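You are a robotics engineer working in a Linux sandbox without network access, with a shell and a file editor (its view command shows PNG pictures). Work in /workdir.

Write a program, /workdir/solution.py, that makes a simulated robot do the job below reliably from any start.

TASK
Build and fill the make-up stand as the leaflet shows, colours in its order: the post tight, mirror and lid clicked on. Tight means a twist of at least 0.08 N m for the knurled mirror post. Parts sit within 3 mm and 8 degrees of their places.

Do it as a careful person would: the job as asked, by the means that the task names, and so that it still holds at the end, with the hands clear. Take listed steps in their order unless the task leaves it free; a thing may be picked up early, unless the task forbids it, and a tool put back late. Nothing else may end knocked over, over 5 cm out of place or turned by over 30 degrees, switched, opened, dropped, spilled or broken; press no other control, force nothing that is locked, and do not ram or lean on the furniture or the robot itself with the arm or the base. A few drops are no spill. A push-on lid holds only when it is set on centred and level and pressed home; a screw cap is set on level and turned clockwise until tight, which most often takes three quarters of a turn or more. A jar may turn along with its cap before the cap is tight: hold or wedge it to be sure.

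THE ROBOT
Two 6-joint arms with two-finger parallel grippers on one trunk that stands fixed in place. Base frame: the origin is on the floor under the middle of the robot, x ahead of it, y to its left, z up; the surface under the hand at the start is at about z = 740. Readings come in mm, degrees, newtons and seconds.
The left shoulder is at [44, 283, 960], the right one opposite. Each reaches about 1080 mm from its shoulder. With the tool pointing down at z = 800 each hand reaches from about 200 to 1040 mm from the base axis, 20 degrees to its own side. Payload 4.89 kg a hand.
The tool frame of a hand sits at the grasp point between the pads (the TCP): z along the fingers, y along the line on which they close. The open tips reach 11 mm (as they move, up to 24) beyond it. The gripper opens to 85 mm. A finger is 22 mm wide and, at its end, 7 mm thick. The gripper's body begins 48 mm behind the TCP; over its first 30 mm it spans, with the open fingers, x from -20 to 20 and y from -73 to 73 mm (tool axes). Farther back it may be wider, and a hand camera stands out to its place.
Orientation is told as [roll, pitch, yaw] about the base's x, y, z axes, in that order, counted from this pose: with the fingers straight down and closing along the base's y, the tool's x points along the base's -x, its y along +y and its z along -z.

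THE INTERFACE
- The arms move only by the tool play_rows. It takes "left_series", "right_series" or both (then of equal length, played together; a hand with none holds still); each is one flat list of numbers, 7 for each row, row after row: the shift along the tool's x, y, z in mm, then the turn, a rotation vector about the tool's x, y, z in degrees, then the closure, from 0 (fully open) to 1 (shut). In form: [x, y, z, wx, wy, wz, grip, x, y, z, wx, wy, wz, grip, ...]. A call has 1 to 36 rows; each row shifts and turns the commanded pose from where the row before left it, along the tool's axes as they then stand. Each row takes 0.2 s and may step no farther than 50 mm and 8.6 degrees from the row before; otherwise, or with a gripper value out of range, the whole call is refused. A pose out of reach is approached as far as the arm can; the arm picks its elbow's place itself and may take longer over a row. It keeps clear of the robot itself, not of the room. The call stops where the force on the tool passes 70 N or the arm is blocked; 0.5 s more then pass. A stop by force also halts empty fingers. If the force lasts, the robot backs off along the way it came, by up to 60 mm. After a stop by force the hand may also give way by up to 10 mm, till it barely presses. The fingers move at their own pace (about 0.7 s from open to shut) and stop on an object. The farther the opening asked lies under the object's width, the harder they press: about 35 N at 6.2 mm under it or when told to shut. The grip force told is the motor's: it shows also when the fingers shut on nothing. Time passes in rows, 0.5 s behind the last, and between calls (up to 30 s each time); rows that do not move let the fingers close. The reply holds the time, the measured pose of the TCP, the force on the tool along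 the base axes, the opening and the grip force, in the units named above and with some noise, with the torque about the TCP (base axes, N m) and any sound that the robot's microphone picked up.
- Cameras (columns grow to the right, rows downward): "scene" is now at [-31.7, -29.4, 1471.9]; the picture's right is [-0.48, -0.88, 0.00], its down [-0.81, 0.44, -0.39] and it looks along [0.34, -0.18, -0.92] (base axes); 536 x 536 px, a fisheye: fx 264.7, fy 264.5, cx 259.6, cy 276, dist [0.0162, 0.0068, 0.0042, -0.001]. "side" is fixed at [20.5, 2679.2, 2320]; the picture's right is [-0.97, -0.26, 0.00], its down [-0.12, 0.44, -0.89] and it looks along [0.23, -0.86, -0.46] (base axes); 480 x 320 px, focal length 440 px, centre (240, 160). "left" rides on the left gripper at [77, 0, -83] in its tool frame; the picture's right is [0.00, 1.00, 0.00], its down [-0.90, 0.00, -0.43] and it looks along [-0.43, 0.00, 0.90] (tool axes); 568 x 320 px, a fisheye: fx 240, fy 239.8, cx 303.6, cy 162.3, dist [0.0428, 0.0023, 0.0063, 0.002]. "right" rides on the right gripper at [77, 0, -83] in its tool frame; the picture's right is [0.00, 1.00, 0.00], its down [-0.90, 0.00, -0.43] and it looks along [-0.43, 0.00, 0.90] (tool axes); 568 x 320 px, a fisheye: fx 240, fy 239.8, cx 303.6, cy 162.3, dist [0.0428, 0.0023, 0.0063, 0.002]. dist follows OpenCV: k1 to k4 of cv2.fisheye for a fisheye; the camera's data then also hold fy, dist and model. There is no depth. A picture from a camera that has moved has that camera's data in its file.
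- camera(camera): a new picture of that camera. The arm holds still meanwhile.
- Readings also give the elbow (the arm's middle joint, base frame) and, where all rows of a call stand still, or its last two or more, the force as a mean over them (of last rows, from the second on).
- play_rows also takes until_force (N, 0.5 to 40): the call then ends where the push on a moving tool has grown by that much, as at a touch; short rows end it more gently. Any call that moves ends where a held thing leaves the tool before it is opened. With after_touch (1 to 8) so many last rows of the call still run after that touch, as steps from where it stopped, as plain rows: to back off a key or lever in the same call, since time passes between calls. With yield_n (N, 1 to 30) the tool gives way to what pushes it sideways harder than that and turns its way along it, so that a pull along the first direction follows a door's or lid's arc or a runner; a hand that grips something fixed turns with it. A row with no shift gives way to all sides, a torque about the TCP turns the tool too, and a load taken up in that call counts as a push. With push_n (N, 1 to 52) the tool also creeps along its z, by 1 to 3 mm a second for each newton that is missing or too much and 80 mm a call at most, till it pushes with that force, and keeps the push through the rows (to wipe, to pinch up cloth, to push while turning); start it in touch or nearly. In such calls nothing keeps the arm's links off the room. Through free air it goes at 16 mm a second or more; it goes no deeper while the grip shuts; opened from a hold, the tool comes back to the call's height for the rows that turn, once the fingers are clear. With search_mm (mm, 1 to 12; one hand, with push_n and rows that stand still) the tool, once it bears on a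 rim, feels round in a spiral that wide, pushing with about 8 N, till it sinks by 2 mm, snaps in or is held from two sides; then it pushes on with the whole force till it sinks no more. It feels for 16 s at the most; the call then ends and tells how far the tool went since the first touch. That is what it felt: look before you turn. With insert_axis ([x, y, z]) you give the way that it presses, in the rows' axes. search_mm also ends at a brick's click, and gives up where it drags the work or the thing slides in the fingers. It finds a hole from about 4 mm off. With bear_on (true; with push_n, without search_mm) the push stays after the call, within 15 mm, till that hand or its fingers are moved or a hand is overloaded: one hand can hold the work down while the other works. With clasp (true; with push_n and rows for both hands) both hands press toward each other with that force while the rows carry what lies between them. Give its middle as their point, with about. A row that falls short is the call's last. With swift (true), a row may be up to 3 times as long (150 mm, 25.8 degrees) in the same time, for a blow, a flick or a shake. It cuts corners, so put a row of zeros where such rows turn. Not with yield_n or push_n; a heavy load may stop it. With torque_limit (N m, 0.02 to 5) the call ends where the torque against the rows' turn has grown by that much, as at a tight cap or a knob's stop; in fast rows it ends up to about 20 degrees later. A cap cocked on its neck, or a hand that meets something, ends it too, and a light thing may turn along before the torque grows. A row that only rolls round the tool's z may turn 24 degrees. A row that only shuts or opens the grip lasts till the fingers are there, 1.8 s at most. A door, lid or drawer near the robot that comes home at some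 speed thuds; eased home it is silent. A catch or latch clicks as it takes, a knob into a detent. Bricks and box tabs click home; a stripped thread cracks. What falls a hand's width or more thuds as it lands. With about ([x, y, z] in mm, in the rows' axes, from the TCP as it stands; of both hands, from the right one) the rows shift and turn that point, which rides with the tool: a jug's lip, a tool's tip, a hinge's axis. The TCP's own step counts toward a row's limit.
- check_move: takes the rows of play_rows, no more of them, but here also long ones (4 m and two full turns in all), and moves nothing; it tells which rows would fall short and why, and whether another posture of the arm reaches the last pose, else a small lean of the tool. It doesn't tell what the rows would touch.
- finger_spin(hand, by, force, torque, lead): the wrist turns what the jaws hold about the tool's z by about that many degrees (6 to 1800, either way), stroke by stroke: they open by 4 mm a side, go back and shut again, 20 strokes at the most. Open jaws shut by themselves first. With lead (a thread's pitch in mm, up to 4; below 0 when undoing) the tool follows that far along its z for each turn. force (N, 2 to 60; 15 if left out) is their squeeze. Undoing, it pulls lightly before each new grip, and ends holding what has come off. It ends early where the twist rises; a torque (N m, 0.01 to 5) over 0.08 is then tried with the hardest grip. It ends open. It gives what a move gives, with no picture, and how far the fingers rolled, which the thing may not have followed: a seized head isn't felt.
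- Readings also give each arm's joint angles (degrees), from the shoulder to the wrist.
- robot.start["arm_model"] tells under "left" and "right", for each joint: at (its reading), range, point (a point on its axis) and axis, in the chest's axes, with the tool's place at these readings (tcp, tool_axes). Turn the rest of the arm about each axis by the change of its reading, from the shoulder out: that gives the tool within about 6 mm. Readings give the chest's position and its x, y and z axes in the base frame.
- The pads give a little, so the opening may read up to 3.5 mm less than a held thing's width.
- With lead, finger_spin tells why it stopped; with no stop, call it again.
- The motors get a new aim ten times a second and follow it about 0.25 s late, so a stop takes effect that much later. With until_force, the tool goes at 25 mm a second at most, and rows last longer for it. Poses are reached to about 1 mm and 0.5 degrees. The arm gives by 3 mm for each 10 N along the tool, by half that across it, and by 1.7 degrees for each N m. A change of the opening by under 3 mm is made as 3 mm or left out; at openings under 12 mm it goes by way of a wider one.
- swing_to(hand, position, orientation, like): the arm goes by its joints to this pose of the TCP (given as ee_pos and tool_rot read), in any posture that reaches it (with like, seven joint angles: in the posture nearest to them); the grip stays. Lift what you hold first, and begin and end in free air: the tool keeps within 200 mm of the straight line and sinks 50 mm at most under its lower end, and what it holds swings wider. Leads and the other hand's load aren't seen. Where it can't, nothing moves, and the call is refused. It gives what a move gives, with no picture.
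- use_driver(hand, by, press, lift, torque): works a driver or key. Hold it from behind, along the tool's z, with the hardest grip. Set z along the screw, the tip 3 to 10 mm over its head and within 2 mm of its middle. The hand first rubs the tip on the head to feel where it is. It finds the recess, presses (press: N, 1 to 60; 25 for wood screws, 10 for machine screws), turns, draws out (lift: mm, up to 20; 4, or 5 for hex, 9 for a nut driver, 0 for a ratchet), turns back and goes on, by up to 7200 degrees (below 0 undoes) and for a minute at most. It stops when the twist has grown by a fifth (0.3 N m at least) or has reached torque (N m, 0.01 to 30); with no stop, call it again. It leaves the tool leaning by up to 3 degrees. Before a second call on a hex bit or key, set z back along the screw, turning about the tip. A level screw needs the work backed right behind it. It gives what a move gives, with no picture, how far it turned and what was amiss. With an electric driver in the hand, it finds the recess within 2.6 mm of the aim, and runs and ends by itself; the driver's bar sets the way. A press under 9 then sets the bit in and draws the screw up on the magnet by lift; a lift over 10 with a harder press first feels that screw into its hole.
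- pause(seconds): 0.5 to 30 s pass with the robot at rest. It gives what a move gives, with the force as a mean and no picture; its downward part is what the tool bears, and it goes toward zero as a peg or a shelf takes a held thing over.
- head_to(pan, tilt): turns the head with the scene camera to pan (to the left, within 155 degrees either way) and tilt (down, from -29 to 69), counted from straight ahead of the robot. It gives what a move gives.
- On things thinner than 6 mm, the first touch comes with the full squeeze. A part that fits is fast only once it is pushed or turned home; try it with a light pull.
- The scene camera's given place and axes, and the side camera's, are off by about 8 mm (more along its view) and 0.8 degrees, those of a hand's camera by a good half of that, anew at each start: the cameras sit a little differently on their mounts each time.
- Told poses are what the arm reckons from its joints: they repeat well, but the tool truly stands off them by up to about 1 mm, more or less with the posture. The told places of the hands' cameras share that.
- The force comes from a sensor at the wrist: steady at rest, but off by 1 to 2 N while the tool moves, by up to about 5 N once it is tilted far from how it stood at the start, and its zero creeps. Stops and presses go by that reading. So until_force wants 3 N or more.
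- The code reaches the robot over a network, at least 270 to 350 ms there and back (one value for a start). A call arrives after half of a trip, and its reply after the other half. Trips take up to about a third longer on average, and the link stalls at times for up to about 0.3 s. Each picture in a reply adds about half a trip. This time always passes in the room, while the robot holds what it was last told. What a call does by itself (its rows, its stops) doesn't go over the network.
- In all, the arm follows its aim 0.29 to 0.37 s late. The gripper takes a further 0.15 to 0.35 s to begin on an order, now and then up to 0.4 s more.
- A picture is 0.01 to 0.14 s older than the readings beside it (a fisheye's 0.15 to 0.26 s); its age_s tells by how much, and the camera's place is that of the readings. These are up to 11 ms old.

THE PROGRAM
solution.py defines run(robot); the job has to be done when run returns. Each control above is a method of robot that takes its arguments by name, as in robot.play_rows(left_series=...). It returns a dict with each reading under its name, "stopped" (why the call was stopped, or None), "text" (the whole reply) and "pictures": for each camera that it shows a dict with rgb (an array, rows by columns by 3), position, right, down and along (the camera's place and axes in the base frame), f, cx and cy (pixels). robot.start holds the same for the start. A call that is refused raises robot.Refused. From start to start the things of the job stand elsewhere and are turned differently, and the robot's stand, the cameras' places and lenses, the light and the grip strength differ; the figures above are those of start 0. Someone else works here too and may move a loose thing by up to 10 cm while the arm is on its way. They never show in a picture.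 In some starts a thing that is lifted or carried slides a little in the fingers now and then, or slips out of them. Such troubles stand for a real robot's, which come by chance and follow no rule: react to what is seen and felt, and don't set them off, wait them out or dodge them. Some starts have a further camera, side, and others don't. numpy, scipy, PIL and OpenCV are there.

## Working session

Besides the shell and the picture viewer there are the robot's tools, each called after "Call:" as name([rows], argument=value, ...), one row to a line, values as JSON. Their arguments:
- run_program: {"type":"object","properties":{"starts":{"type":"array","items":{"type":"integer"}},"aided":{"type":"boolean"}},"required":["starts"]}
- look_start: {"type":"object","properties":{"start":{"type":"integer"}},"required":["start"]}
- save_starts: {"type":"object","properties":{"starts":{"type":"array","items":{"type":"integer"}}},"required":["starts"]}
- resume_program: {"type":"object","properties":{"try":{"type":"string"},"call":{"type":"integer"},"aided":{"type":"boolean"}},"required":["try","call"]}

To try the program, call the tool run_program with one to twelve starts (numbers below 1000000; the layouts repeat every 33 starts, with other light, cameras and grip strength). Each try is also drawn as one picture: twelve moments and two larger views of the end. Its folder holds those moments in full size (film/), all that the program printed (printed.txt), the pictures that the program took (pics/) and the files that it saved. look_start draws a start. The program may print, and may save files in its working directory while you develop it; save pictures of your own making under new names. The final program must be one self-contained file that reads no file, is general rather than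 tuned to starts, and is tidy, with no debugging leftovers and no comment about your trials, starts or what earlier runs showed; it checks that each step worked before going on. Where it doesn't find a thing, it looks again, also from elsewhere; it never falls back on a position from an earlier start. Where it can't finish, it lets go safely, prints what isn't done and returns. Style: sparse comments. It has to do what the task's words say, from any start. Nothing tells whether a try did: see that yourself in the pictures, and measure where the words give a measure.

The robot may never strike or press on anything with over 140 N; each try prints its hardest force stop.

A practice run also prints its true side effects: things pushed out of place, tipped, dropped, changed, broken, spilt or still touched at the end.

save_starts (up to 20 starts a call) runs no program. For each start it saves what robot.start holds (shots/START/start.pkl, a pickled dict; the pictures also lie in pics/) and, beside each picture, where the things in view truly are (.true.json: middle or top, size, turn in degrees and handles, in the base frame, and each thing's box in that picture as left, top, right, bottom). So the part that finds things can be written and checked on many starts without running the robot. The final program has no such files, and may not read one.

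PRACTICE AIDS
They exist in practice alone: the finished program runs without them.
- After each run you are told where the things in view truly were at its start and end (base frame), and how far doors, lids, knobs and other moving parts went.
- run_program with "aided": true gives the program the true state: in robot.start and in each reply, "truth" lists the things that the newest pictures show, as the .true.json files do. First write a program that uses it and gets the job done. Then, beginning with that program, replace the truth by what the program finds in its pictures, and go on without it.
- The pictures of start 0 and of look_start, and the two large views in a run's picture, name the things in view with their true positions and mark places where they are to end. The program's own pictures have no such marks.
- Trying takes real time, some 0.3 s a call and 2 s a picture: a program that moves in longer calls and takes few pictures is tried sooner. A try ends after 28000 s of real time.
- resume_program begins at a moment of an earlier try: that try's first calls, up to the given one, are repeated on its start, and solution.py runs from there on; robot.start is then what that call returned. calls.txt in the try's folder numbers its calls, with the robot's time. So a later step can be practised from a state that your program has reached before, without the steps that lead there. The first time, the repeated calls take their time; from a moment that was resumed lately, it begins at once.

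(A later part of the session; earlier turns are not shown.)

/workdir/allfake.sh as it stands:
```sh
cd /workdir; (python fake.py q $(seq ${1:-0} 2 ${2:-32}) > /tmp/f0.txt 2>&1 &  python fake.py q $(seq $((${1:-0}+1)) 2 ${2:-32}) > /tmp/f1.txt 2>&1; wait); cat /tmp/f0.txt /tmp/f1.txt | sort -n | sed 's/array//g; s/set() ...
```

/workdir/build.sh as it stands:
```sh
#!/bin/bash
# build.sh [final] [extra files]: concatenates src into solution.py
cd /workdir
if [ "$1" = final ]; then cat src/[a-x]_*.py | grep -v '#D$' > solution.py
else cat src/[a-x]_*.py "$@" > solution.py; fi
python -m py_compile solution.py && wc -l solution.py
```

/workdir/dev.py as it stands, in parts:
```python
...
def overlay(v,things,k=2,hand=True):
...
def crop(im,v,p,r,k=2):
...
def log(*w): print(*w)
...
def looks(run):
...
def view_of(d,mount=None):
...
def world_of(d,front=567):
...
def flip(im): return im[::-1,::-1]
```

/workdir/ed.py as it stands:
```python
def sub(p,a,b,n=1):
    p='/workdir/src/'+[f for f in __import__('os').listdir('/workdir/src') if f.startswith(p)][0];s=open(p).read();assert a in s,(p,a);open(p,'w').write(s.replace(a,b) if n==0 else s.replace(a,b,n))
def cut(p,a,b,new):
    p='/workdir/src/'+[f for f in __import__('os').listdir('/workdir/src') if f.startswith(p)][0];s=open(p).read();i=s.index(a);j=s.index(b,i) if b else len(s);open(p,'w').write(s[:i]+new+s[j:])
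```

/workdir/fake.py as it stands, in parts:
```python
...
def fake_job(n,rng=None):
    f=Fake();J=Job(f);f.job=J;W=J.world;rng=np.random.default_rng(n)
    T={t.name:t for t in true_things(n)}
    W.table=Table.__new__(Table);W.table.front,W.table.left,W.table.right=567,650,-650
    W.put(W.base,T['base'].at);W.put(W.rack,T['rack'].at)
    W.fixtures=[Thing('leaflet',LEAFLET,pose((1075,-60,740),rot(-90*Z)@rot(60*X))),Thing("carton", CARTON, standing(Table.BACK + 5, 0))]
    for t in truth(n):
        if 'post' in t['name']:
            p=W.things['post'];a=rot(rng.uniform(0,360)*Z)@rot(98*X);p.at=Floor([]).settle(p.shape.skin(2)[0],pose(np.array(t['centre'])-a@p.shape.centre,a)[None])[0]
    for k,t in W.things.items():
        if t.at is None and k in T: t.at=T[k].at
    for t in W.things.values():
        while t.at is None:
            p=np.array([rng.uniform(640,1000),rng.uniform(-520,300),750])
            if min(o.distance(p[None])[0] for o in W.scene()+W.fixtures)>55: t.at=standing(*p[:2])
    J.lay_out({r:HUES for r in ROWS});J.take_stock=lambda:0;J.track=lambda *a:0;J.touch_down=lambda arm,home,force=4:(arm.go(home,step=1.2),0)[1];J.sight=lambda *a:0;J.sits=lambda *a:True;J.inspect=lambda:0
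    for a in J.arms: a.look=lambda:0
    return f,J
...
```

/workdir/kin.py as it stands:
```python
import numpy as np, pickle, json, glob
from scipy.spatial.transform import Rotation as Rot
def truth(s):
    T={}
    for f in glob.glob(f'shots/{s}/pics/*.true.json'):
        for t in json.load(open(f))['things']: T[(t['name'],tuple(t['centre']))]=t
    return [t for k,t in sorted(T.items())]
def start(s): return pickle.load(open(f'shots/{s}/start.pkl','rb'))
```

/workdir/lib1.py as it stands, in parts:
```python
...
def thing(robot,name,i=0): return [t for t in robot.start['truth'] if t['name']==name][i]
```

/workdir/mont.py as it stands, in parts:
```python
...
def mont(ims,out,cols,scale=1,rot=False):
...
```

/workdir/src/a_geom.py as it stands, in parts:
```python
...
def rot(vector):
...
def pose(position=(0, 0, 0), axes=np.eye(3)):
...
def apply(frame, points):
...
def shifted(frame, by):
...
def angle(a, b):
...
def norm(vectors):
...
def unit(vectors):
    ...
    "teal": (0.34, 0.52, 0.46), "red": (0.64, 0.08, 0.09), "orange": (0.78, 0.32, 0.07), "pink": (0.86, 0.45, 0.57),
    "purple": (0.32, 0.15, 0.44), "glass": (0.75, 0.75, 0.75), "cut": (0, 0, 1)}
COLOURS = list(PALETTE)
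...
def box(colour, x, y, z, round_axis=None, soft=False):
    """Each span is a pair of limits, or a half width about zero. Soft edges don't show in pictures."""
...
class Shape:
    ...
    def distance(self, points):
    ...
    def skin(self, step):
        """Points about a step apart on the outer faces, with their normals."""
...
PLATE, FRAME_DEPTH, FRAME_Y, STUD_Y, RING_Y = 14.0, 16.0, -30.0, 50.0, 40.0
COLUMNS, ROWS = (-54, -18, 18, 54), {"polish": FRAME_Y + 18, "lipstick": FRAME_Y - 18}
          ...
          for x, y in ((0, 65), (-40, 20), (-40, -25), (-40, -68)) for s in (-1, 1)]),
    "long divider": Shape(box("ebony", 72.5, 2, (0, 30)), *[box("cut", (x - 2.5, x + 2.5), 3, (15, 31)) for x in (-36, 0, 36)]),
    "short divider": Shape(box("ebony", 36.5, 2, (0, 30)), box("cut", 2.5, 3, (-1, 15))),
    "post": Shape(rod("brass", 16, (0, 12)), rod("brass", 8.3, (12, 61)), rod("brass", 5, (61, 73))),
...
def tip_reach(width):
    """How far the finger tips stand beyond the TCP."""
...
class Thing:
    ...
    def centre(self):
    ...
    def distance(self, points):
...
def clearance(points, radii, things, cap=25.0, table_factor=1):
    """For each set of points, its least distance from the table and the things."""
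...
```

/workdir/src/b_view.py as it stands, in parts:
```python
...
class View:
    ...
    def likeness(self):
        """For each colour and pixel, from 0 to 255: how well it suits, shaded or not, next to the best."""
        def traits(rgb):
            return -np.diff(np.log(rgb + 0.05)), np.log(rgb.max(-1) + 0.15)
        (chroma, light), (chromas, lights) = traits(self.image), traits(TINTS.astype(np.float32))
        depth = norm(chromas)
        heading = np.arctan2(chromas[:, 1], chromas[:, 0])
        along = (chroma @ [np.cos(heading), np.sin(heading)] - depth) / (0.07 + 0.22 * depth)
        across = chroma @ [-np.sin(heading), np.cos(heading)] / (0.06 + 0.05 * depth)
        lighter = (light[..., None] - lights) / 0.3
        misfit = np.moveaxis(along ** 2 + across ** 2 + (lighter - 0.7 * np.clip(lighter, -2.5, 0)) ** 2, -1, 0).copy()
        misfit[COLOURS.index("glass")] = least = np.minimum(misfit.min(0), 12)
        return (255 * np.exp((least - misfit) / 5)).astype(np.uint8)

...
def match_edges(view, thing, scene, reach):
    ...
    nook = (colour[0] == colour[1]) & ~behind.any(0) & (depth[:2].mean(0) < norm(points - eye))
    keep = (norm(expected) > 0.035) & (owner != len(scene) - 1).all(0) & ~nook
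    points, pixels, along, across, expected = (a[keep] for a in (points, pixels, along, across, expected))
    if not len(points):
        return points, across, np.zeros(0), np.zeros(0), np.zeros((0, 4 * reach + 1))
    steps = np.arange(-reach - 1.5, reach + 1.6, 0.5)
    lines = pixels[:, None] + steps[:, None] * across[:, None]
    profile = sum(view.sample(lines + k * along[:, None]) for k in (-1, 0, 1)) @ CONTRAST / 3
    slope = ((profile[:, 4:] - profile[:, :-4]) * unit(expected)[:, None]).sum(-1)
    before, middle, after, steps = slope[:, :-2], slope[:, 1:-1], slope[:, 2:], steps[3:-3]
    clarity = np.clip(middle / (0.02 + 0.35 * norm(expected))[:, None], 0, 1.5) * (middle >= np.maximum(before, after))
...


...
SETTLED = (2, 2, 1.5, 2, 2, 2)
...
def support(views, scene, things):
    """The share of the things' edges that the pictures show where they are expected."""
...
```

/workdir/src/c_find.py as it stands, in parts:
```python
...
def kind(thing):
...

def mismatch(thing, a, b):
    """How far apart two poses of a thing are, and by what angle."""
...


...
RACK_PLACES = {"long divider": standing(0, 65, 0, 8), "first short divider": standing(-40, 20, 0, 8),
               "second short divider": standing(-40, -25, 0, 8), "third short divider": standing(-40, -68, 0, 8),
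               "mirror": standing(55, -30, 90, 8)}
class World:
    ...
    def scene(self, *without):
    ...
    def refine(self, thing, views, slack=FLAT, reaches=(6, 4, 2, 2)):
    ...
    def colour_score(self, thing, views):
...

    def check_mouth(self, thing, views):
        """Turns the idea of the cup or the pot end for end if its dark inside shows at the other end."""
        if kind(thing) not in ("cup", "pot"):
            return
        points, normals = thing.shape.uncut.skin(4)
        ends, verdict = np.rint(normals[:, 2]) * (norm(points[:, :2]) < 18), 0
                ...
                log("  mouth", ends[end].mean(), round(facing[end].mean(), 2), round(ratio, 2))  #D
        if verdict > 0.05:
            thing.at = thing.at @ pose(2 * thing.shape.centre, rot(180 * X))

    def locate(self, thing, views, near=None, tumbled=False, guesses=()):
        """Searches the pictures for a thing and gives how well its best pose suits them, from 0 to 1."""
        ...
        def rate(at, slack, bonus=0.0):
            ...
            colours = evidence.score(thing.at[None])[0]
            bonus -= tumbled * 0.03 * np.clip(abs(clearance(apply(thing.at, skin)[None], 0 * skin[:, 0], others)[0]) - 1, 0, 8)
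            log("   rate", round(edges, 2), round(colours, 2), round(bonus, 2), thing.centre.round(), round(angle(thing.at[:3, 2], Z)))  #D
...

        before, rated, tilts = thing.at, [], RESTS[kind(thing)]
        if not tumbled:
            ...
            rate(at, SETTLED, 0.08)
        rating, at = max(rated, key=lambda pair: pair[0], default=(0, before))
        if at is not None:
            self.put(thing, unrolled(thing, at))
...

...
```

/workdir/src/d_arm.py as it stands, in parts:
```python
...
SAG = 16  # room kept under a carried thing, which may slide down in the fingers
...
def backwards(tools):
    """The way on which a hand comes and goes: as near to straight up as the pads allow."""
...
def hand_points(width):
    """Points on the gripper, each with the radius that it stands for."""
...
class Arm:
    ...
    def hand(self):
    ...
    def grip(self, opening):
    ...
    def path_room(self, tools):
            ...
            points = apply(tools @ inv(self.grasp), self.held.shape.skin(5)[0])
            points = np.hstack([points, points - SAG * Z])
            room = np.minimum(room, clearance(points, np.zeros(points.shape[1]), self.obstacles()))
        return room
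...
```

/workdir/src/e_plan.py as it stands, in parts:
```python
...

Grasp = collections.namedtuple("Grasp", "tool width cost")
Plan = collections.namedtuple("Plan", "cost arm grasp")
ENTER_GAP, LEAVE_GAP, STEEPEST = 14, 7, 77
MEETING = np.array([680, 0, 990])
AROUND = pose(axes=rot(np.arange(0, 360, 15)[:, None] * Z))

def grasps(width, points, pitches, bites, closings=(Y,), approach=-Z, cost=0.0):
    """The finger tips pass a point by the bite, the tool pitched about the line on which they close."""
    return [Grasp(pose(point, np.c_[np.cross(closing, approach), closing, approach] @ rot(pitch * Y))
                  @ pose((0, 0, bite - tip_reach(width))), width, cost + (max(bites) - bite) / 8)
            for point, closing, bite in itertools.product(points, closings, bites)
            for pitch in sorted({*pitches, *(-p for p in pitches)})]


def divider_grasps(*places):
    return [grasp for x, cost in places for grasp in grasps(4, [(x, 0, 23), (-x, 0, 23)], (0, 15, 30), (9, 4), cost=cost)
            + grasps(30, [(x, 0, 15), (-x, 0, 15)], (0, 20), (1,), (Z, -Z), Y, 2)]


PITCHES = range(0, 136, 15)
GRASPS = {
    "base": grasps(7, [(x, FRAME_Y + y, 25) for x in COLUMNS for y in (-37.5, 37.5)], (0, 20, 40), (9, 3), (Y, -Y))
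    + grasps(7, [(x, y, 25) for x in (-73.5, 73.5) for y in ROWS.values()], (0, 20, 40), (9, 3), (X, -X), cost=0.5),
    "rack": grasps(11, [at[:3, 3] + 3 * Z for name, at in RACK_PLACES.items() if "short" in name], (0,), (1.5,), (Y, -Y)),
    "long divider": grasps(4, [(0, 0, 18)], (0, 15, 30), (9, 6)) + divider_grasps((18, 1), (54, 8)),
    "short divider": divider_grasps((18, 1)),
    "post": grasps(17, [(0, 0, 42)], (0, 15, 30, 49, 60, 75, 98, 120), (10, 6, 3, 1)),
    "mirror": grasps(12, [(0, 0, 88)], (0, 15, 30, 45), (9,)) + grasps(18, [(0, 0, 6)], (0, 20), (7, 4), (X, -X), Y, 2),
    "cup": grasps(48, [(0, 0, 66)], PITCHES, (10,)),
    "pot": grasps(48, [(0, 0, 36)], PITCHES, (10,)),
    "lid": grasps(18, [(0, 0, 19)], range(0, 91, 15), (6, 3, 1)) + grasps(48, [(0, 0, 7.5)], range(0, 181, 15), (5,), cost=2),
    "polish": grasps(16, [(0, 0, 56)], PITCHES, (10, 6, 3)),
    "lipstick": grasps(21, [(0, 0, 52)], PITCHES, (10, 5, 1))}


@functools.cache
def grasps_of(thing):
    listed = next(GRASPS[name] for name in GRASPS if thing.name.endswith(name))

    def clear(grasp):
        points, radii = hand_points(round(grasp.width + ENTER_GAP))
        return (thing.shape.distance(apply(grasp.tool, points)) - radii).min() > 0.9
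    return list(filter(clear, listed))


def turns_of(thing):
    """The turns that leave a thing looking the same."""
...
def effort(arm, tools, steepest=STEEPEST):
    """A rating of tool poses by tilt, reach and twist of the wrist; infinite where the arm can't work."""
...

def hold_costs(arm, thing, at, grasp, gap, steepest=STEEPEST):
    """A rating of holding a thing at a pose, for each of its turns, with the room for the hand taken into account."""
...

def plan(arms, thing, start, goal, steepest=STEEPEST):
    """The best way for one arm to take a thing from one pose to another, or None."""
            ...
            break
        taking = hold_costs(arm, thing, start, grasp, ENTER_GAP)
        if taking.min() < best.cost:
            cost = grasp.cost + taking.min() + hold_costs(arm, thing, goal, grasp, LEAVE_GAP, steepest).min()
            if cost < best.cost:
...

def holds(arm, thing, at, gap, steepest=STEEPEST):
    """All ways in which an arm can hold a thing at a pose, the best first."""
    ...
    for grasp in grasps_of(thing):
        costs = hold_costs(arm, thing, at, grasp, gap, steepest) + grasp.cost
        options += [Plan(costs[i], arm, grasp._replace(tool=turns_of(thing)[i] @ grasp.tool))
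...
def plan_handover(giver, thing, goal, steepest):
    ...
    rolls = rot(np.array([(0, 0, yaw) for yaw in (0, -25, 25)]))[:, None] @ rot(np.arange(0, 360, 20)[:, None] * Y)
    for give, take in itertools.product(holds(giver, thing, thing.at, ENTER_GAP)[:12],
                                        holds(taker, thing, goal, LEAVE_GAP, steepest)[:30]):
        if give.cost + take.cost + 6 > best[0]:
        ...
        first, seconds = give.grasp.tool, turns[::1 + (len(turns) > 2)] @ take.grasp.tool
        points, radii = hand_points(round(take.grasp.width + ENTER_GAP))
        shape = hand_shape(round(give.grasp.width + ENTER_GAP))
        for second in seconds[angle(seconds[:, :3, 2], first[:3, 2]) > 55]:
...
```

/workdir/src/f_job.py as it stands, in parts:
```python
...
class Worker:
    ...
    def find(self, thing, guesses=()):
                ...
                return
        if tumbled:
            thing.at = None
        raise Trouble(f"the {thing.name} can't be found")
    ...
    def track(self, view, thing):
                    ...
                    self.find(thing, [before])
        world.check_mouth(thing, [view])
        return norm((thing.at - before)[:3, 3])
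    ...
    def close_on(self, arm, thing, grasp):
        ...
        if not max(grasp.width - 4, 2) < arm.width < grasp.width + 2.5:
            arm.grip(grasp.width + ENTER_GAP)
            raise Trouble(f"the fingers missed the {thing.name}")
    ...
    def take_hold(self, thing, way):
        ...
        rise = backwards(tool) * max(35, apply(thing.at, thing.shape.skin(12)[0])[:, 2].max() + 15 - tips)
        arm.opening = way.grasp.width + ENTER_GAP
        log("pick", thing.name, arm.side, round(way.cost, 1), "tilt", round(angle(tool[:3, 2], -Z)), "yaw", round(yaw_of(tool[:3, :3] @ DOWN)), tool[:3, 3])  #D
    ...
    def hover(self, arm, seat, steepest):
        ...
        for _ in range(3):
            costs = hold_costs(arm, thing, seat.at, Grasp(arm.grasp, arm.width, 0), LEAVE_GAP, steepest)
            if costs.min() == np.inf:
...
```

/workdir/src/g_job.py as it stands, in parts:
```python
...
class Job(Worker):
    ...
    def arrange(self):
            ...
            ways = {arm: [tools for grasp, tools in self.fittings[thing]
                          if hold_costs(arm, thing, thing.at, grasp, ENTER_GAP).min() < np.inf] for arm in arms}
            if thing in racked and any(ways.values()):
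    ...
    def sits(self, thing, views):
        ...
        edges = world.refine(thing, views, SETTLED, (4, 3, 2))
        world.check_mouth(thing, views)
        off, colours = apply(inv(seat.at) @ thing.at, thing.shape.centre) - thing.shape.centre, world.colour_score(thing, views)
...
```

View /tmp/m.png

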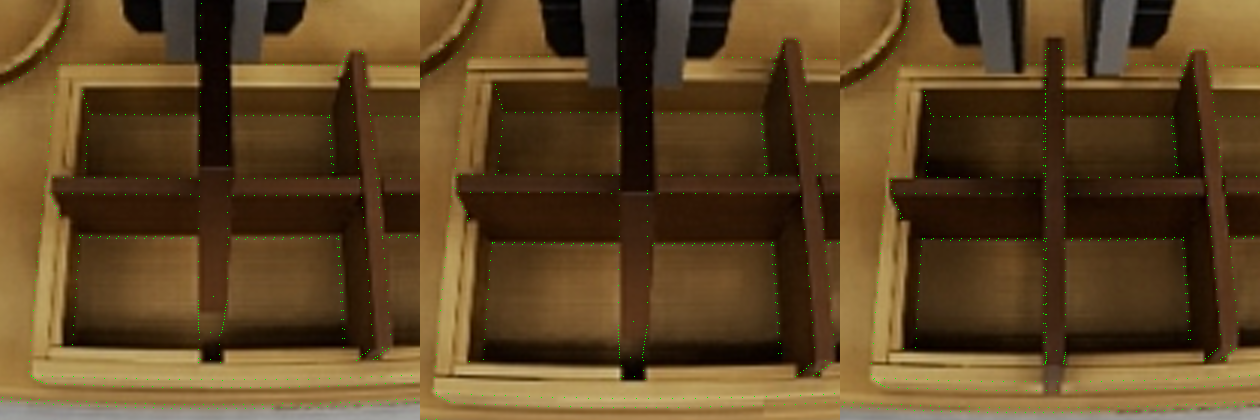

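```bash
cd /workdir; cp -r src /tmp/src_before_ctx; python - <<'E'
from ed import *
# A
sub('d','''            points = np.hstack([points, points - SAG * Z])
''','''            sag = np.clip(norm((tools - self.aim)[:, :2, 3]) - 3, 0, SAG)
            points = np.hstack([points, points - sag[:, None, None] * Z])
''')
# B
sub('a','''"purple": (0.32, 0.15, 0.44), "glass"''','''"purple": (0.32, 0.15, 0.44), "lit ebony": (0.37, 0.235, 0.135), "glass"''')
sub('b','''        misfit[COLOURS.index("glass")] = least''','''        misfit[COLOURS.index("ebony")] = misfit[[COLOURS.index("ebony"), COLOURS.index("lit ebony")]].min(0)
        misfit[COLOURS.index("glass")] = least''')
sub('c','''def mismatch(thing, a, b):''','''def flipped(thing, at):
    return at @ pose(2 * thing.shape.centre, rot(180 * X))


def mismatch(thing, a, b):''')
sub('c','''thing.at = thing.at @ pose(2 * thing.shape.centre, rot(180 * X))''','''thing.at = flipped(thing, thing.at)''')
sub('c','''        rating, at = max(rated, key=lambda pair: pair[0], default=(0, before))
''','''        rating, at, slack, bonus = max(rated, key=lambda entry: entry[0], default=(0, before, None, 0))
        if rated and tumbled and kind(thing) == "divider":
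            rate(flipped(thing, at), slack, bonus - 0.01)
            rating, at = max(rated, key=lambda entry: entry[0])[:2]
''')
cut('c','''            bonus -= tumbled * 0.03''','''        before, rated, tilts''','''            afloat = tumbled * np.clip(abs(clearance(apply(thing.at, skin)[None], 0 * skin[:, 0], others)[0]) - 1, 0, 8)
            log("   rate", round(edges, 2), round(colours, 2), round(bonus - 0.03 * afloat, 2), thing.centre.round(), round(angle(thing.at[:3, 2], Z)))  #D
            rated.append((edges * np.clip(0.6 + 2 * colours, 0, 1) + 0.3 * colours + bonus - 0.03 * afloat, thing.at, slack, bonus))

''')
E
cat > t4.py <<'E'
"""t4.py run name i j radius : locate a tumbled thing in looks i..j"""
from dev import *
L=looks(sys.argv[1]);n=sys.argv[2];i,j=map(int,sys.argv[3:5])
W=world_of(L[i]);V=[view_of(d) for d in L[i:j+1]];T=W.things[n];T.at=None;W.carrier.pop(T,None)
print([(t['centre'],t['yaw'],t['tilt']) for t in L[j]['truth'] or [] if n.split()[-1] in t['name']])
c=np.mean([v.hand.at[:3,3] for v in V],0)
for r in sys.argv[5:]:
    t0=time.time();T.at=None;W.locate(T,V,(c,int(r)),True);print(round(time.time()-t0,1),'s')
mont([flip(crop(overlay(v,W.scene(),3,False),v,T.centre,70,3)) for v in V],'/tmp/m.png',3)
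E
python t4.py 015_start49 'third short divider' 60 62 110; python t4.py 014_start35 'first short divider' 40 42 110 300
```

```text
[([729.0, -114.0, 769.0], -95.0, 0), ([729.0, -115.0, 769.0], 175.0, 0), ([726.0, -78.0, 784.0], 174.0, 2), ([816.0, 234.0, 763.0], -103.0, 0)]
   rate 0.48 0.04 0.0 [814. 234. 769.] 5
   rate 0.4 0.12 0.08 [815. 233. 769.] 0
   rate 0.53 0.3 0.0 [818. 232. 763.] 12
   rate 0.4 0.12 0.08 [815. 233. 769.] 0
   rate 0.47 0.28 -0.01 [816. 231. 767.] 14
   rate 0.4 0.12 0.08 [815. 233. 769.] 0
   rate 0.55 0.07 -0.24 [823. 243. 746.] 27
   rate 0.46 0.26 -0.09 [817. 233. 765.] 19
   rate 0.52 0.04 -0.01 [815. 234. 767.] 7
   rate 0.4 0.1 0.08 [815. 233. 769.] 0
   rate 0.53 0.28 -0.01 [818. 232. 763.] 168
locate third short divider 0.62 (array([818., 232., 763.]), 12)
4.2 s
[([820.0, -6.0, 769.0], 94.0, 0), ([909.0, 298.0, 756.0], -102.0, 113), ([876.0, 301.0, 763.0], -101.0, 0), ([834.0, 309.0, 763.0], -101.0, 0)]
   rate 0.31 0.43 -0.06 [912. 301. 753.] 83
   rate 0.24 0.52 0.08 [910. 296. 756.] 90
   rate 0.26 0.4 -0.09 [912. 303. 748.] 86
   rate 0.24 0.51 0.0 [911. 298. 754.] 92
   rate 0.24 0.52 0.08 [910. 296. 756.] 90
   rate 0.29 0.51 -0.0 [910. 296. 757.] 85
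   rate 0.24 0.52 0.08 [910. 296. 756.] 90
   rate 0.28 0.38 -0.08 [912. 301. 751.] 83
   rate 0.23 0.48 0.08 [910. 296. 756.] 90
   rate 0.2 0.46 -0.05 [895. 299. 764.] 58
   rate 0.23 0.33 0.07 [910. 296. 756.] 90
locate first short divider 0.48 (array([910., 296., 756.]), 90)
4.4 s
   rate 0.24 0.36 -0.06 [897. 303. 765.] 90
   rate 0.31 0.46 -0.0 [911. 296. 754.] 83
   rate 0.23 0.48 0.08 [910. 296. 756.] 90
   rate 0.19 0.43 -0.06 [912. 301. 749.] 85
   rate 0.23 0.39 -0.07 [912. 301. 750.] 85
   rate 0.23 0.48 0.08 [910. 296. 756.] 90
   rate 0.32 0.45 -0.09 [912. 301. 751.] 80
   rate 0.24 0.52 0.08 [910. 296. 756.] 90
   rate 0.31 0.44 0.0 [911. 299. 759.] 83
   rate 0.24 0.52 0.08 [910. 296. 756.] 90
   rate 0.23 0.33 0.07 [910. 296. 756.] 90
locate first short divider 0.48 (array([910., 296., 756.]), 90)
2.8 s
```

View /tmp/m.png

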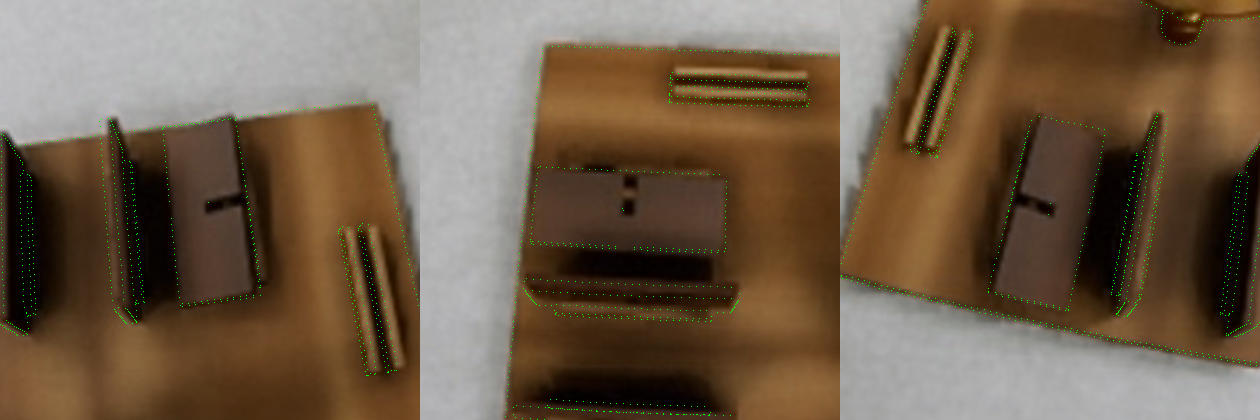

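```bash
cd /workdir; python - <<'E'
from ed import *
sub('b','''    slope = ((profile[:, 4:] - profile[:, :-4]) * unit(expected)[:, None]).sum(-1)
''','''    change = profile[:, 4:] - profile[:, :-4]
    slope = (change * unit(expected)[:, None]).sum(-1)
    if thing.name.endswith("divider") and abs(thing.at[2, 1]) > 0.4:  # its face may shine lighter than the shadows round it
        slope, expected = norm(change), np.full(expected.shape, 0.12)
''')
E
python t4.py 014_start35 'first short divider' 40 42 110; grep -n -A8 "slipped" runs/013_start49/log.txt | grep look | head -12
```

```text
[([820.0, -6.0, 769.0], 94.0, 0), ([909.0, 298.0, 756.0], -102.0, 113), ([876.0, 301.0, 763.0], -101.0, 0), ([834.0, 309.0, 763.0], -101.0, 0)]
   rate 0.74 0.45 -0.06 [909. 297. 756.] 57
   rate 0.57 0.48 -0.05 [908. 297. 759.] 89
   rate 0.56 0.53 0.08 [908. 297. 756.] 90
   rate 0.67 0.5 -0.01 [911. 298. 752.] 86
   rate 0.58 0.48 0.08 [910. 297. 756.] 90
   rate 0.64 0.5 -0.02 [910. 297. 755.] 64
   rate 0.74 0.54 -0.05 [909. 297. 755.] 57
   rate 0.45 0.29 -0.02 [892. 300. 768.] 47
   rate 0.74 0.36 -0.06 [909. 297. 756.] 124
locate first short divider 0.84 (array([909., 297., 755.]), 57)
3.7 s
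155-  look 30 left 395.3 [706.8 177.8 930. ]
156-  look 31 left 401.0 [700.1 195.4 929.7]
157-  look 32 left 406.8 [716.8 205.3 929.4]
174-  look 34 left 434.2 [699.  200.3 930.2]
175-  look 35 left 440.0 [691.3 218.1 930.1]
176-  look 36 left 445.7 [708.1 228.9 930.5]
```

View /tmp/m.png

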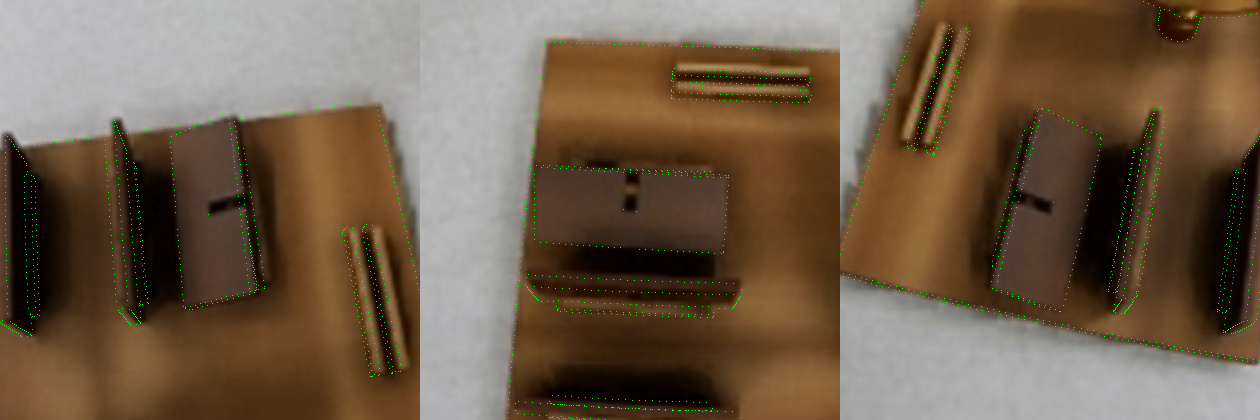

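```bash
cd /workdir; python - <<'E'
from ed import *
sub('a','''(x - 2.5, x + 2.5), 3, (15, 31))''','''(x - 2.5, x + 2.5), 2.02, (15, 31))''')
sub('a','''box("cut", 2.5, 3, (-1, 15))''','''box("cut", 2.5, 2.02, (-1, 15))''')
E
python t4.py 013_start49 'second short divider' 30 32 110; python t4.py 013_start49 'second short divider' 34 36 110; python t4.py 015_start49 'third short divider' 60 62 110 | tail -4;python t4.py 014_start35 'first short divider' 40 42 110 | tail -5
```

```text
[([743.0, -109.0, 769.0], -94.0, 0), ([743.0, -109.0, 769.0], 176.0, 0), ([707.0, 214.0, 742.0], 176.0, 90), ([808.0, 236.0, 763.0], -101.0, 9)]
   rate 0.79 0.81 -0.05 [706. 214. 740.] 88
   rate 0.74 0.8 0.08 [706. 214. 742.] 90
   rate 0.79 0.81 -0.04 [706. 214. 740.] 89
   rate 0.74 0.8 0.08 [706. 214. 742.] 90
   rate 0.75 0.8 -0.03 [706. 214. 741.] 91
   rate 0.74 0.81 0.08 [706. 214. 742.] 90
   rate 0.88 0.83 -0.04 [706. 214. 740.] 92
   rate 0.85 0.82 0.08 [706. 214. 742.] 90
   rate 0.88 0.84 -0.06 [706. 214. 740.] 95
   rate 0.85 0.82 0.08 [706. 214. 742.] 90
   rate 0.88 0.83 -0.05 [706. 214. 740.] 92
   rate 0.85 0.82 0.08 [706. 214. 742.] 90
   rate 0.74 0.77 0.07 [706. 214. 742.] 90
locate second short divider 1.17 (array([706., 214., 742.]), 90)
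4.1 s
[([743.0, -109.0, 769.0], -94.0, 0), ([743.0, -109.0, 769.0], 176.0, 0), ([733.0, 165.0, 742.0], -32.0, 90), ([808.0, 236.0, 763.0], -101.0, 9)]
   rate 0.87 0.84 -0.11 [732. 164. 739.] 91
   rate 0.84 0.86 0.08 [732. 164. 742.] 90
   rate 0.87 0.84 -0.1 [732. 164. 740.] 91
   rate 0.84 0.86 0.08 [732. 164. 742.] 90
   rate 0.87 0.86 -0.06 [732. 164. 740.] 90
   rate 0.84 0.86 0.08 [732. 164. 742.] 90
   rate 0.88 0.85 -0.09 [732. 164. 740.] 90
   rate 0.84 0.86 0.08 [732. 164. 742.] 90
   rate 0.8 0.83 -0.11 [732. 164. 740.] 92
   rate 0.75 0.84 0.08 [732. 164. 742.] 90
   rate 0.87 0.85 -0.09 [732. 164. 740.] 89
   rate 0.84 0.86 0.08 [732. 164. 742.] 90
   rate 0.75 0.82 0.07 [732. 164. 742.] 90
locate second short divider 1.18 (array([732., 164., 742.]), 90)
4.1 s
   rate 0.42 0.06 0.08 [815. 233. 769.] 0
   rate 0.5 0.29 -0.01 [818. 233. 763.] 168
locate third short divider 0.6 (array([818., 233., 763.]), 12)
4.2 s
   rate 0.65 0.54 -0.05 [909. 297. 755.] 57
   rate 0.37 0.29 -0.02 [892. 300. 767.] 49
   rate 0.75 0.34 -0.08 [909. 297. 755.] 123
locate first short divider 0.77 (array([909., 297., 755.]), 123)
4.3 s
```

```bash
cd /workdir; python - <<'E'
from ed import *
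sub('c','''        rating, at, slack, bonus = max(rated, key=lambda entry: entry[0], default=(0, before, None, 0))
        if rated and tumbled and kind(thing) == "divider":
            rate(flipped(thing, at), slack, bonus - 0.01)
            rating, at = max(rated, key=lambda entry: entry[0])[:2]
''','''        rating, at = max(rated, key=lambda pair: pair[0], default=(0, before))
''')
sub('c',''' + bonus - 0.03 * afloat, thing.at, slack, bonus))''',''' + bonus - 0.03 * afloat, thing.at))''')
sub('c','''    def check_mouth(self, thing, views):
        """Turns the idea of the cup or the pot end for end if its dark inside shows at the other end."""
        if kind(thing) not in ("cup", "pot"):
            return
        points,''','''    def check_ends(self, thing, views):
        """Turns the idea of a thing upside down where its notches or its mouth show at the other end."""
        other = Thing(thing.name, thing.shape, thing.at @ pose(2 * thing.shape.centre, rot(180 * X)))
        if kind(thing) == "divider":
            fits = [support(views, self.scene(thing) + [idea], [idea]) for idea in (thing, other)]
            log("  notch", np.round(fits, 2))  #D
            thing.at = other.at if fits[1] > fits[0] + 0.025 else thing.at
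        elif kind(thing) in ("cup", "pot") and self.mouth_misfit(thing, views) > 0.05:
            thing.at = other.at

    def mouth_misfit(self, thing, views):
        """Above zero where the mouth of a vessel looks light, or its bottom dark."""
        points,''')
sub('c','''        if verdict > 0.05:
            thing.at = flipped(thing, thing.at)
''','''        return verdict
''')
cut('c','def flipped(','def mismatch(','')
sub('c','''        if tumbled:
            self.check_mouth(thing, views)''','''            if tumbled:
                self.check_ends(thing, views)''')
sub('f','world.check_mouth(thing, [view])','world.check_ends(thing, [view])')
sub('g','world.check_mouth(thing, views)','world.check_ends(thing, views)')

# C: grasps
sub('e','''Grasp = collections.namedtuple("Grasp", "tool width cost")
Plan = collections.namedtuple("Plan", "cost arm grasp")
ENTER_GAP, LEAVE_GAP, STEEPEST = 14, 7, 77
''','''ENTER_GAP, NARROW_GAP, LEAVE_GAP, STEEPEST = 14, 8, 7, 77
Grasp = collections.namedtuple("Grasp", "tool width cost opening")
Plan = collections.namedtuple("Plan", "cost arm grasp")
''')
cut('e','def grasps(width','def turns_of','''def grasps(width, points, pitches, bites, closings=(Y,), approach=-Z, cost=0.0):
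    """The finger tips pass a point by the bite, the tool pitched about the line on which they close."""
    return [Grasp(pose(point, np.c_[np.cross(closing, approach), closing, approach] @ rot(pitch * Y))
                  @ pose((0, 0, bite - tip_reach(width))), width, cost + (max(bites) - bite) / 8, min(width + ENTER_GAP, 85))
            for point, closing, bite in itertools.product(points, closings, bites)
            for pitch in sorted({*pitches, *(-p for p in pitches if p < 180)})]


def divider_grasps(*places):
    return [grasp for x, cost in places for grasp in grasps(4, [(x, 0, 23), (-x, 0, 23)], (0, 15, 30), (9, 4), cost=cost)
            + grasps(30, [(x, 0, 15), (-x, 0, 15)], (0, 20), (5, 1), (Z, -Z), Y, 2)]


def corner_grasps(x):
    return (grasps(4, [(x, 0, 21), (-x, 0, 21)], (60, 90), (7, 3), cost=3)
            + grasps(4, [(x, 0, 9), (-x, 0, 9)], range(60, 181, 30), (7, 3), cost=3))


def end_to_end(length):
    return grasps(length, [(0, 0, length / 2)], (0,), (7, 1), (Z,), Y, 3)


PITCHES, LOW_PITCHES = range(0, 136, 15), range(45, 181, 15)
GRASPS = {
    "base": grasps(7, [(x, FRAME_Y + y, 25) for x in COLUMNS for y in (-37.5, 37.5)], (0, 20, 40), (9, 3), (Y, -Y))
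    + grasps(7, [(x, y, 25) for x in (-73.5, 73.5) for y in ROWS.values()], (0, 20, 40), (9, 3), (X, -X), cost=0.5),
    "rack": grasps(11, [at[:3, 3] + 3 * Z for name, at in RACK_PLACES.items() if "short" in name], (0,), (1.5,), (Y, -Y)),
    "long divider": grasps(4, [(0, 0, 18)], (0, 15, 30), (9, 6)) + divider_grasps((18, 1), (54, 8)) + corner_grasps(60),
    "short divider": divider_grasps((18, 1)) + corner_grasps(24)
    + grasps(73, [(0, 0, 15)], range(30, 181, 30), (5, 1), (X,), cost=3),
    "post": grasps(17, [(0, 0, 42)], (0, 15, 30, 49, 60, 75, 98, 120), (10, 6, 3, 1))
    + grasps(32, [(0, 0, 6)], LOW_PITCHES, (8, 3), cost=3) + end_to_end(73),
    "mirror": grasps(12, [(0, 0, 88)], (0, 15, 30, 45), (9,)) + grasps(12, [(0, 0, 62)], range(30, 136, 15), (-17, -27), cost=3)
    + grasps(18, [(0, 0, 6)], (0, 20), (7, 4), (X, -X), Y, 2),
    "cup": grasps(48, [(0, 0, 66)], PITCHES, (10,)) + grasps(48, [(0, 0, 20)], LOW_PITCHES, (10, 3), cost=2),
    "pot": grasps(48, [(0, 0, 36)], PITCHES, (10,)) + grasps(48, [(0, 0, 18)], LOW_PITCHES, (10, 3), cost=2) + end_to_end(55),
    "lid": grasps(18, [(0, 0, 19)], range(0, 91, 15), (6, 3, 1)) + grasps(48, [(0, 0, 7.5)], range(0, 181, 15), (5,), cost=2),
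    "polish": grasps(16, [(0, 0, 56)], PITCHES, (10, 6, 3)) + grasps(28, [(0, 0, 17)], LOW_PITCHES, (8, 2), cost=3) + end_to_end(72),
    "lipstick": grasps(21, [(0, 0, 52)], PITCHES, (10, 5, 1)) + grasps(21, [(0, 0, 19)], LOW_PITCHES, (8, 1), cost=3)
    + end_to_end(71)}


@functools.cache
def grasps_of(thing):
    """The listed grasps that keep clear of the thing itself, also with the fingers less open for tight places."""
    listed = next(GRASPS[name] for name in GRASPS if thing.name.endswith(name))
    listed = listed + [grasp._replace(cost=grasp.cost + 5, opening=grasp.width + NARROW_GAP) for grasp in listed]

    def clear(grasp):
        points, radii = hand_points(round(grasp.opening))
        return (thing.shape.distance(apply(grasp.tool, points)) - radii).min() > 0.9
    return list(filter(clear, listed))


''')
cut('e','def hold_costs','def plan(','''def hold_costs(arm, thing, at, grasp, steepest=None):
    """A rating of taking a thing at a pose or, with a limit to the tool's tilt, of leaving it there; one for each turn."""
    tools, others = at @ turns_of(thing) @ grasp.tool, arm.world.scene(thing) + arm.world.fixtures
    costs, opening = effort(arm, tools, steepest or STEEPEST), grasp.width + LEAVE_GAP if steepest else grasp.opening
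    for rise, width in ((0, grasp.width), (0, opening), (15, opening), (40, opening)):
        open_to = np.flatnonzero(costs < np.inf)
        room = arm.room(shifted(tools, rise * backwards(tools))[open_to], width, others, table_factor=3)
        costs[open_to] += np.where(room > 0.4, 2 / np.clip(room, 0.4, 12), np.inf)
    return costs


''')
sub('e','hold_costs(arm, thing, start, grasp, ENTER_GAP)','hold_costs(arm, thing, start, grasp)')
sub('e','hold_costs(arm, thing, goal, grasp, LEAVE_GAP, steepest)','hold_costs(arm, thing, goal, grasp, steepest)')
sub('e','def holds(arm, thing, at, gap, steepest=STEEPEST):','def holds(arm, thing, at, steepest=None):')
sub('e','hold_costs(arm, thing, at, grasp, gap, steepest) + grasp.cost','hold_costs(arm, thing, at, grasp, steepest) + grasp.cost')
sub('e','''itertools.product(holds(giver, thing, thing.at, ENTER_GAP)[:12],
                                        holds(taker, thing, goal, LEAVE_GAP, steepest)[:30]):''','''itertools.product(holds(giver, thing, thing.at)[:12], holds(taker, thing, goal, steepest)[:30]):''')
sub('e','round(take.grasp.width + ENTER_GAP)','round(take.grasp.opening)')
sub('e','round(give.grasp.width + ENTER_GAP)','round(give.grasp.opening)')
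sub('f','arm.grip(grasp.width + ENTER_GAP)','arm.grip(grasp.opening)')
sub('f','way.grasp.width + ENTER_GAP','way.grasp.opening',0)
sub('f','take.grasp.width + ENTER_GAP','take.grasp.opening')
sub('f','give.grasp.width + ENTER_GAP','give.grasp.opening')
sub('f','Grasp(arm.grasp, arm.width, 0), LEAVE_GAP, steepest)','Grasp(arm.grasp, arm.width, 0, None), steepest)')
sub('g','hold_costs(arm, thing, thing.at, grasp, ENTER_GAP)','hold_costs(arm, thing, thing.at, grasp)')
E
grep -n "ENTER_GAP\|check_mouth" src/*.py; sed -i 's/J.sight=lambda \*a:0;/J.sight=lambda *a:0;J.slot_in=lambda arm,goal,c:arm.go(goal@arm.grasp,step=.2);/' fake.py; ./build.sh; time ./allfake.sh
```

```text
src/e_plan.py:5:ENTER_GAP, NARROW_GAP, LEAVE_GAP, STEEPEST = 14, 8, 7, 77
src/e_plan.py:15:                  @ pose((0, 0, bite - tip_reach(width))), width, cost + (max(bites) - bite) / 8, min(width + ENTER_GAP, 85))
1930 solution.py
0 ok sim 703 cpu 32 picks 19 [('base', 18.9, (([-60., -15.]), -15), [])] 
1 ok sim 680 cpu 33 picks 19 [('base', 20.8, (([-45.,   0.]), -45), [])] 
2 ok sim 774 cpu 27 picks 21 [('rack', 11.2, (([-30.,   0.]), 0), []), ('base', 15.8, (([-30.,  15.]), 15), [])] 
3 ok sim 696 cpu 21 picks 18 [] 
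4 ok sim 716 cpu 20 picks 19 [] 
5 ok sim 704 cpu 16 picks 19 [] 
6 ok sim 673 cpu 35 picks 19 [('base', 24.1, (([-105.,  -15.]), 0), [])] 
7 ok sim 703 cpu 57 picks 20 [('base', 33.2, (([-120.,   45.]), 45), ['cup'])] 
8 ok sim 768 cpu 27 picks 21 [] 
9 ok sim 668 cpu 17 picks 19 [] 
10 ok sim 698 cpu 17 picks 20 [('rack', 10.4, (([-30.,   0.]), 0), [])] 
11 ok sim 669 cpu 17 picks 18 [] 
12 ok sim 666 cpu 16 picks 18 [] 
13 ok sim 698 cpu 30 picks 21 [('rack', 12.4, (([-45.,  15.]), 0), []), ('base', 19.1, (([-75., -30.]), -30), [])] 
14 ok sim 675 cpu 17 picks 18 [] 
15 ok sim 643 cpu 15 picks 18 [] 
16 ok sim 726 cpu 22 picks 21 [('rack', 11.2, (([-30.,   0.]), 0), [])] 
17 ok sim 694 cpu 19 picks 19 [] 
18 ok sim 732 cpu 27 picks 20 [] {'the left arm finds no clear way'}
19 ok sim 735 cpu 31 picks 20 [] 
20 ok sim 661 cpu 18 picks 18 [] 
21 ok sim 683 cpu 18 picks 18 [] 
22 ok sim 662 cpu 17 picks 18 [] 
23 ok sim 711 cpu 52 picks 20 [('base', 22.8, (([-75.,  45.]), -30), [])] 
24 ok sim 650 cpu 17 picks 18 [] 
25 ok sim 676 cpu 42 picks 19 [('base', 23.6, (([-45.,  15.]), -15), [])] {'the right arm finds no clear way'}
26 ok sim 712 cpu 27 picks 19 [('base', 16.4, (([-45., -15.]), 15), [])] 
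27 ok sim 725 cpu 40 picks 20 [('base', 21.2, (([-45., -15.]), 30), [])] 
28 ok sim 676 cpu 27 picks 19 [('base', 18.3, (([-60.,   0.]), -15), [])] 
29 ok sim 702 cpu 28 picks 19 [('base', 18.3, (([-45.,   0.]), 30), [])] 
30 ok sim 751 cpu 32 picks 20 [('base', 18.3, (([-60.,   0.]), -30), [])] 
31 ok sim 663 cpu 17 picks 18 [] 
32 ok sim 715 cpu 19 picks 18 [] 
real	7m34.608s
user	13m55.266s
sys	0m2.717s
```

```bash
cd /workdir; python - <<'E'
from dev import *
L=looks('015_start49')
print([(i,d['tool'][:2,3].round().tolist()) for i,d in enumerate(L[71:90],71)])
for i in (74,77,80,83):
    W=world_of(L[i]);V=[view_of(d) for d in L[i:i+3]]
    for n in ('long divider','first short divider','second short divider'):
        T=W.things[n];a=T.at;r=[]
        for dz in (0,8,16):
            T.at=shifted(a,dz*Z);e=W.refine(T,V,SETTLED,(4,3,2));r.append((round(e,2),round(W.colour_score(T,V),2),round((T.at-a)[2,3],1)))
        T.at=a;print(i,n,r)
E
grep -h "seated.*divider" runs/013_start{39,43}/log.txt
```

```text
[(71, [669.0, 8.0]), (72, [667.0, 27.0]), (73, [686.0, 34.0]), (74, [805.0, 217.0]), (75, [797.0, 235.0]), (76, [812.0, 246.0]), (77, [846.0, -6.0]), (78, [845.0, 11.0]), (79, [860.0, 20.0]), (80, [808.0, 197.0]), (81, [800.0, 215.0]), (82, [816.0, 226.0]), (83, [658.0, -255.0]), (84, [643.0, -244.0]), (85, [650.0, -226.0]), (86, [837.0, -270.0]), (87, [822.0, -258.0]), (88, [832.0, -242.0]), (89, [717.0, -92.0])]
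74 long divider [(0.47, -0.07, -0.1), (0.37, -0.12, 7.9), (0.27, -0.08, 15.9)]
74 first short divider [(0.61, 0.22, 0.2), (0.17, -0.03, 8.1), (0.22, -0.08, 16.1)]
74 second short divider [(0.08, -0.12, 0.0), (0.25, -0.02, 10.4), (0.54, -0.07, 15.5)]
77 long divider [(0.53, 0.05, -0.2), (0.33, 0.02, 7.5), (0.27, -0.02, 15.8)]
77 first short divider [(0.61, 0.21, -0.1), (0.5, 0.14, 6.2), (0.27, -0.08, 15.7)]
77 second short divider [(0.17, -0.16, 0.0), (0.42, 0.13, 9.5), (0.46, 0.14, 14.5)]
80 long divider [(0.41, -0.06, -0.0), (0.37, -0.16, 7.9), (0.29, -0.07, 15.9)]
80 first short divider [(0.61, 0.22, 0.2), (0.15, -0.04, 8.0), (0.18, -0.07, 15.9)]
80 second short divider [(0.09, -0.16, -0.0), (0.34, -0.06, 10.6), (0.6, -0.12, 15.5)]
83 long divider [(0.61, 0.1, -0.6), (0.39, 0.07, 6.7), (0.21, -0.05, 15.8)]
83 first short divider [(0.66, 0.06, -1.0), (0.33, -0.06, 7.1), (0.33, -0.32, 16.1)]
83 second short divider [(0.29, -0.23, -0.6), (0.4, 0.11, 8.9), (0.49, 0.04, 16.4)]
  seated long divider 0.31 0.03 [ 1.12 -0.45 -0.13] 0.1
  seated first short divider 0.29 -0.18 [ 0.31 -0.04 -0.05] 0.2
  seated second short divider 0.25 0.08 [ 0.14 -0.02  0.14] 0.2
  seated third short divider 0.29 -0.05 [ 0.35 -0.46  0.2 ] 0.3
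  seated long divider 0.35 -0.11 [ 0.04  0.21 -0.16] 0.7
  seated first short divider 0.34 -0.02 [ 0.06  0.15 -0.29] 0.4
  seated second short divider 0.39 0.08 [ 0.38  0.03 -0.01] 0.6
  seated third short divider 0.39 0.01 [ 0.19  0.02 -0.  ] 0.5
  seated long divider 0.4 -0.04 [-0.06  0.24  0.06] 0.3
  seated first short divider 0.27 -0.5 [ 0.34  0.02 -0.01] 0.6
  seated first short divider 0.66 0.05 [ 0.44 -0.08 -0.31] 0.5
  seated second short divider 0.32 -0.15 [0.47 0.58 0.09] 0.3
  seated third short divider 0.31 0.19 [ 1.43 -0.24 -0.31] 0.8
  seated long divider 0.41 -0.05 [-0.01  0.1  -0.19] 0.4
  seated first short divider 0.44 -0.02 [ 0.48 -0.05 -0.25] 0.5
  seated second short divider 0.41 -0.01 [ 0.39  0.29 -0.32] 0.4
  seated third short divider 0.43 -0.06 [ 0.17 -0.45 -0.45] 0.1
```

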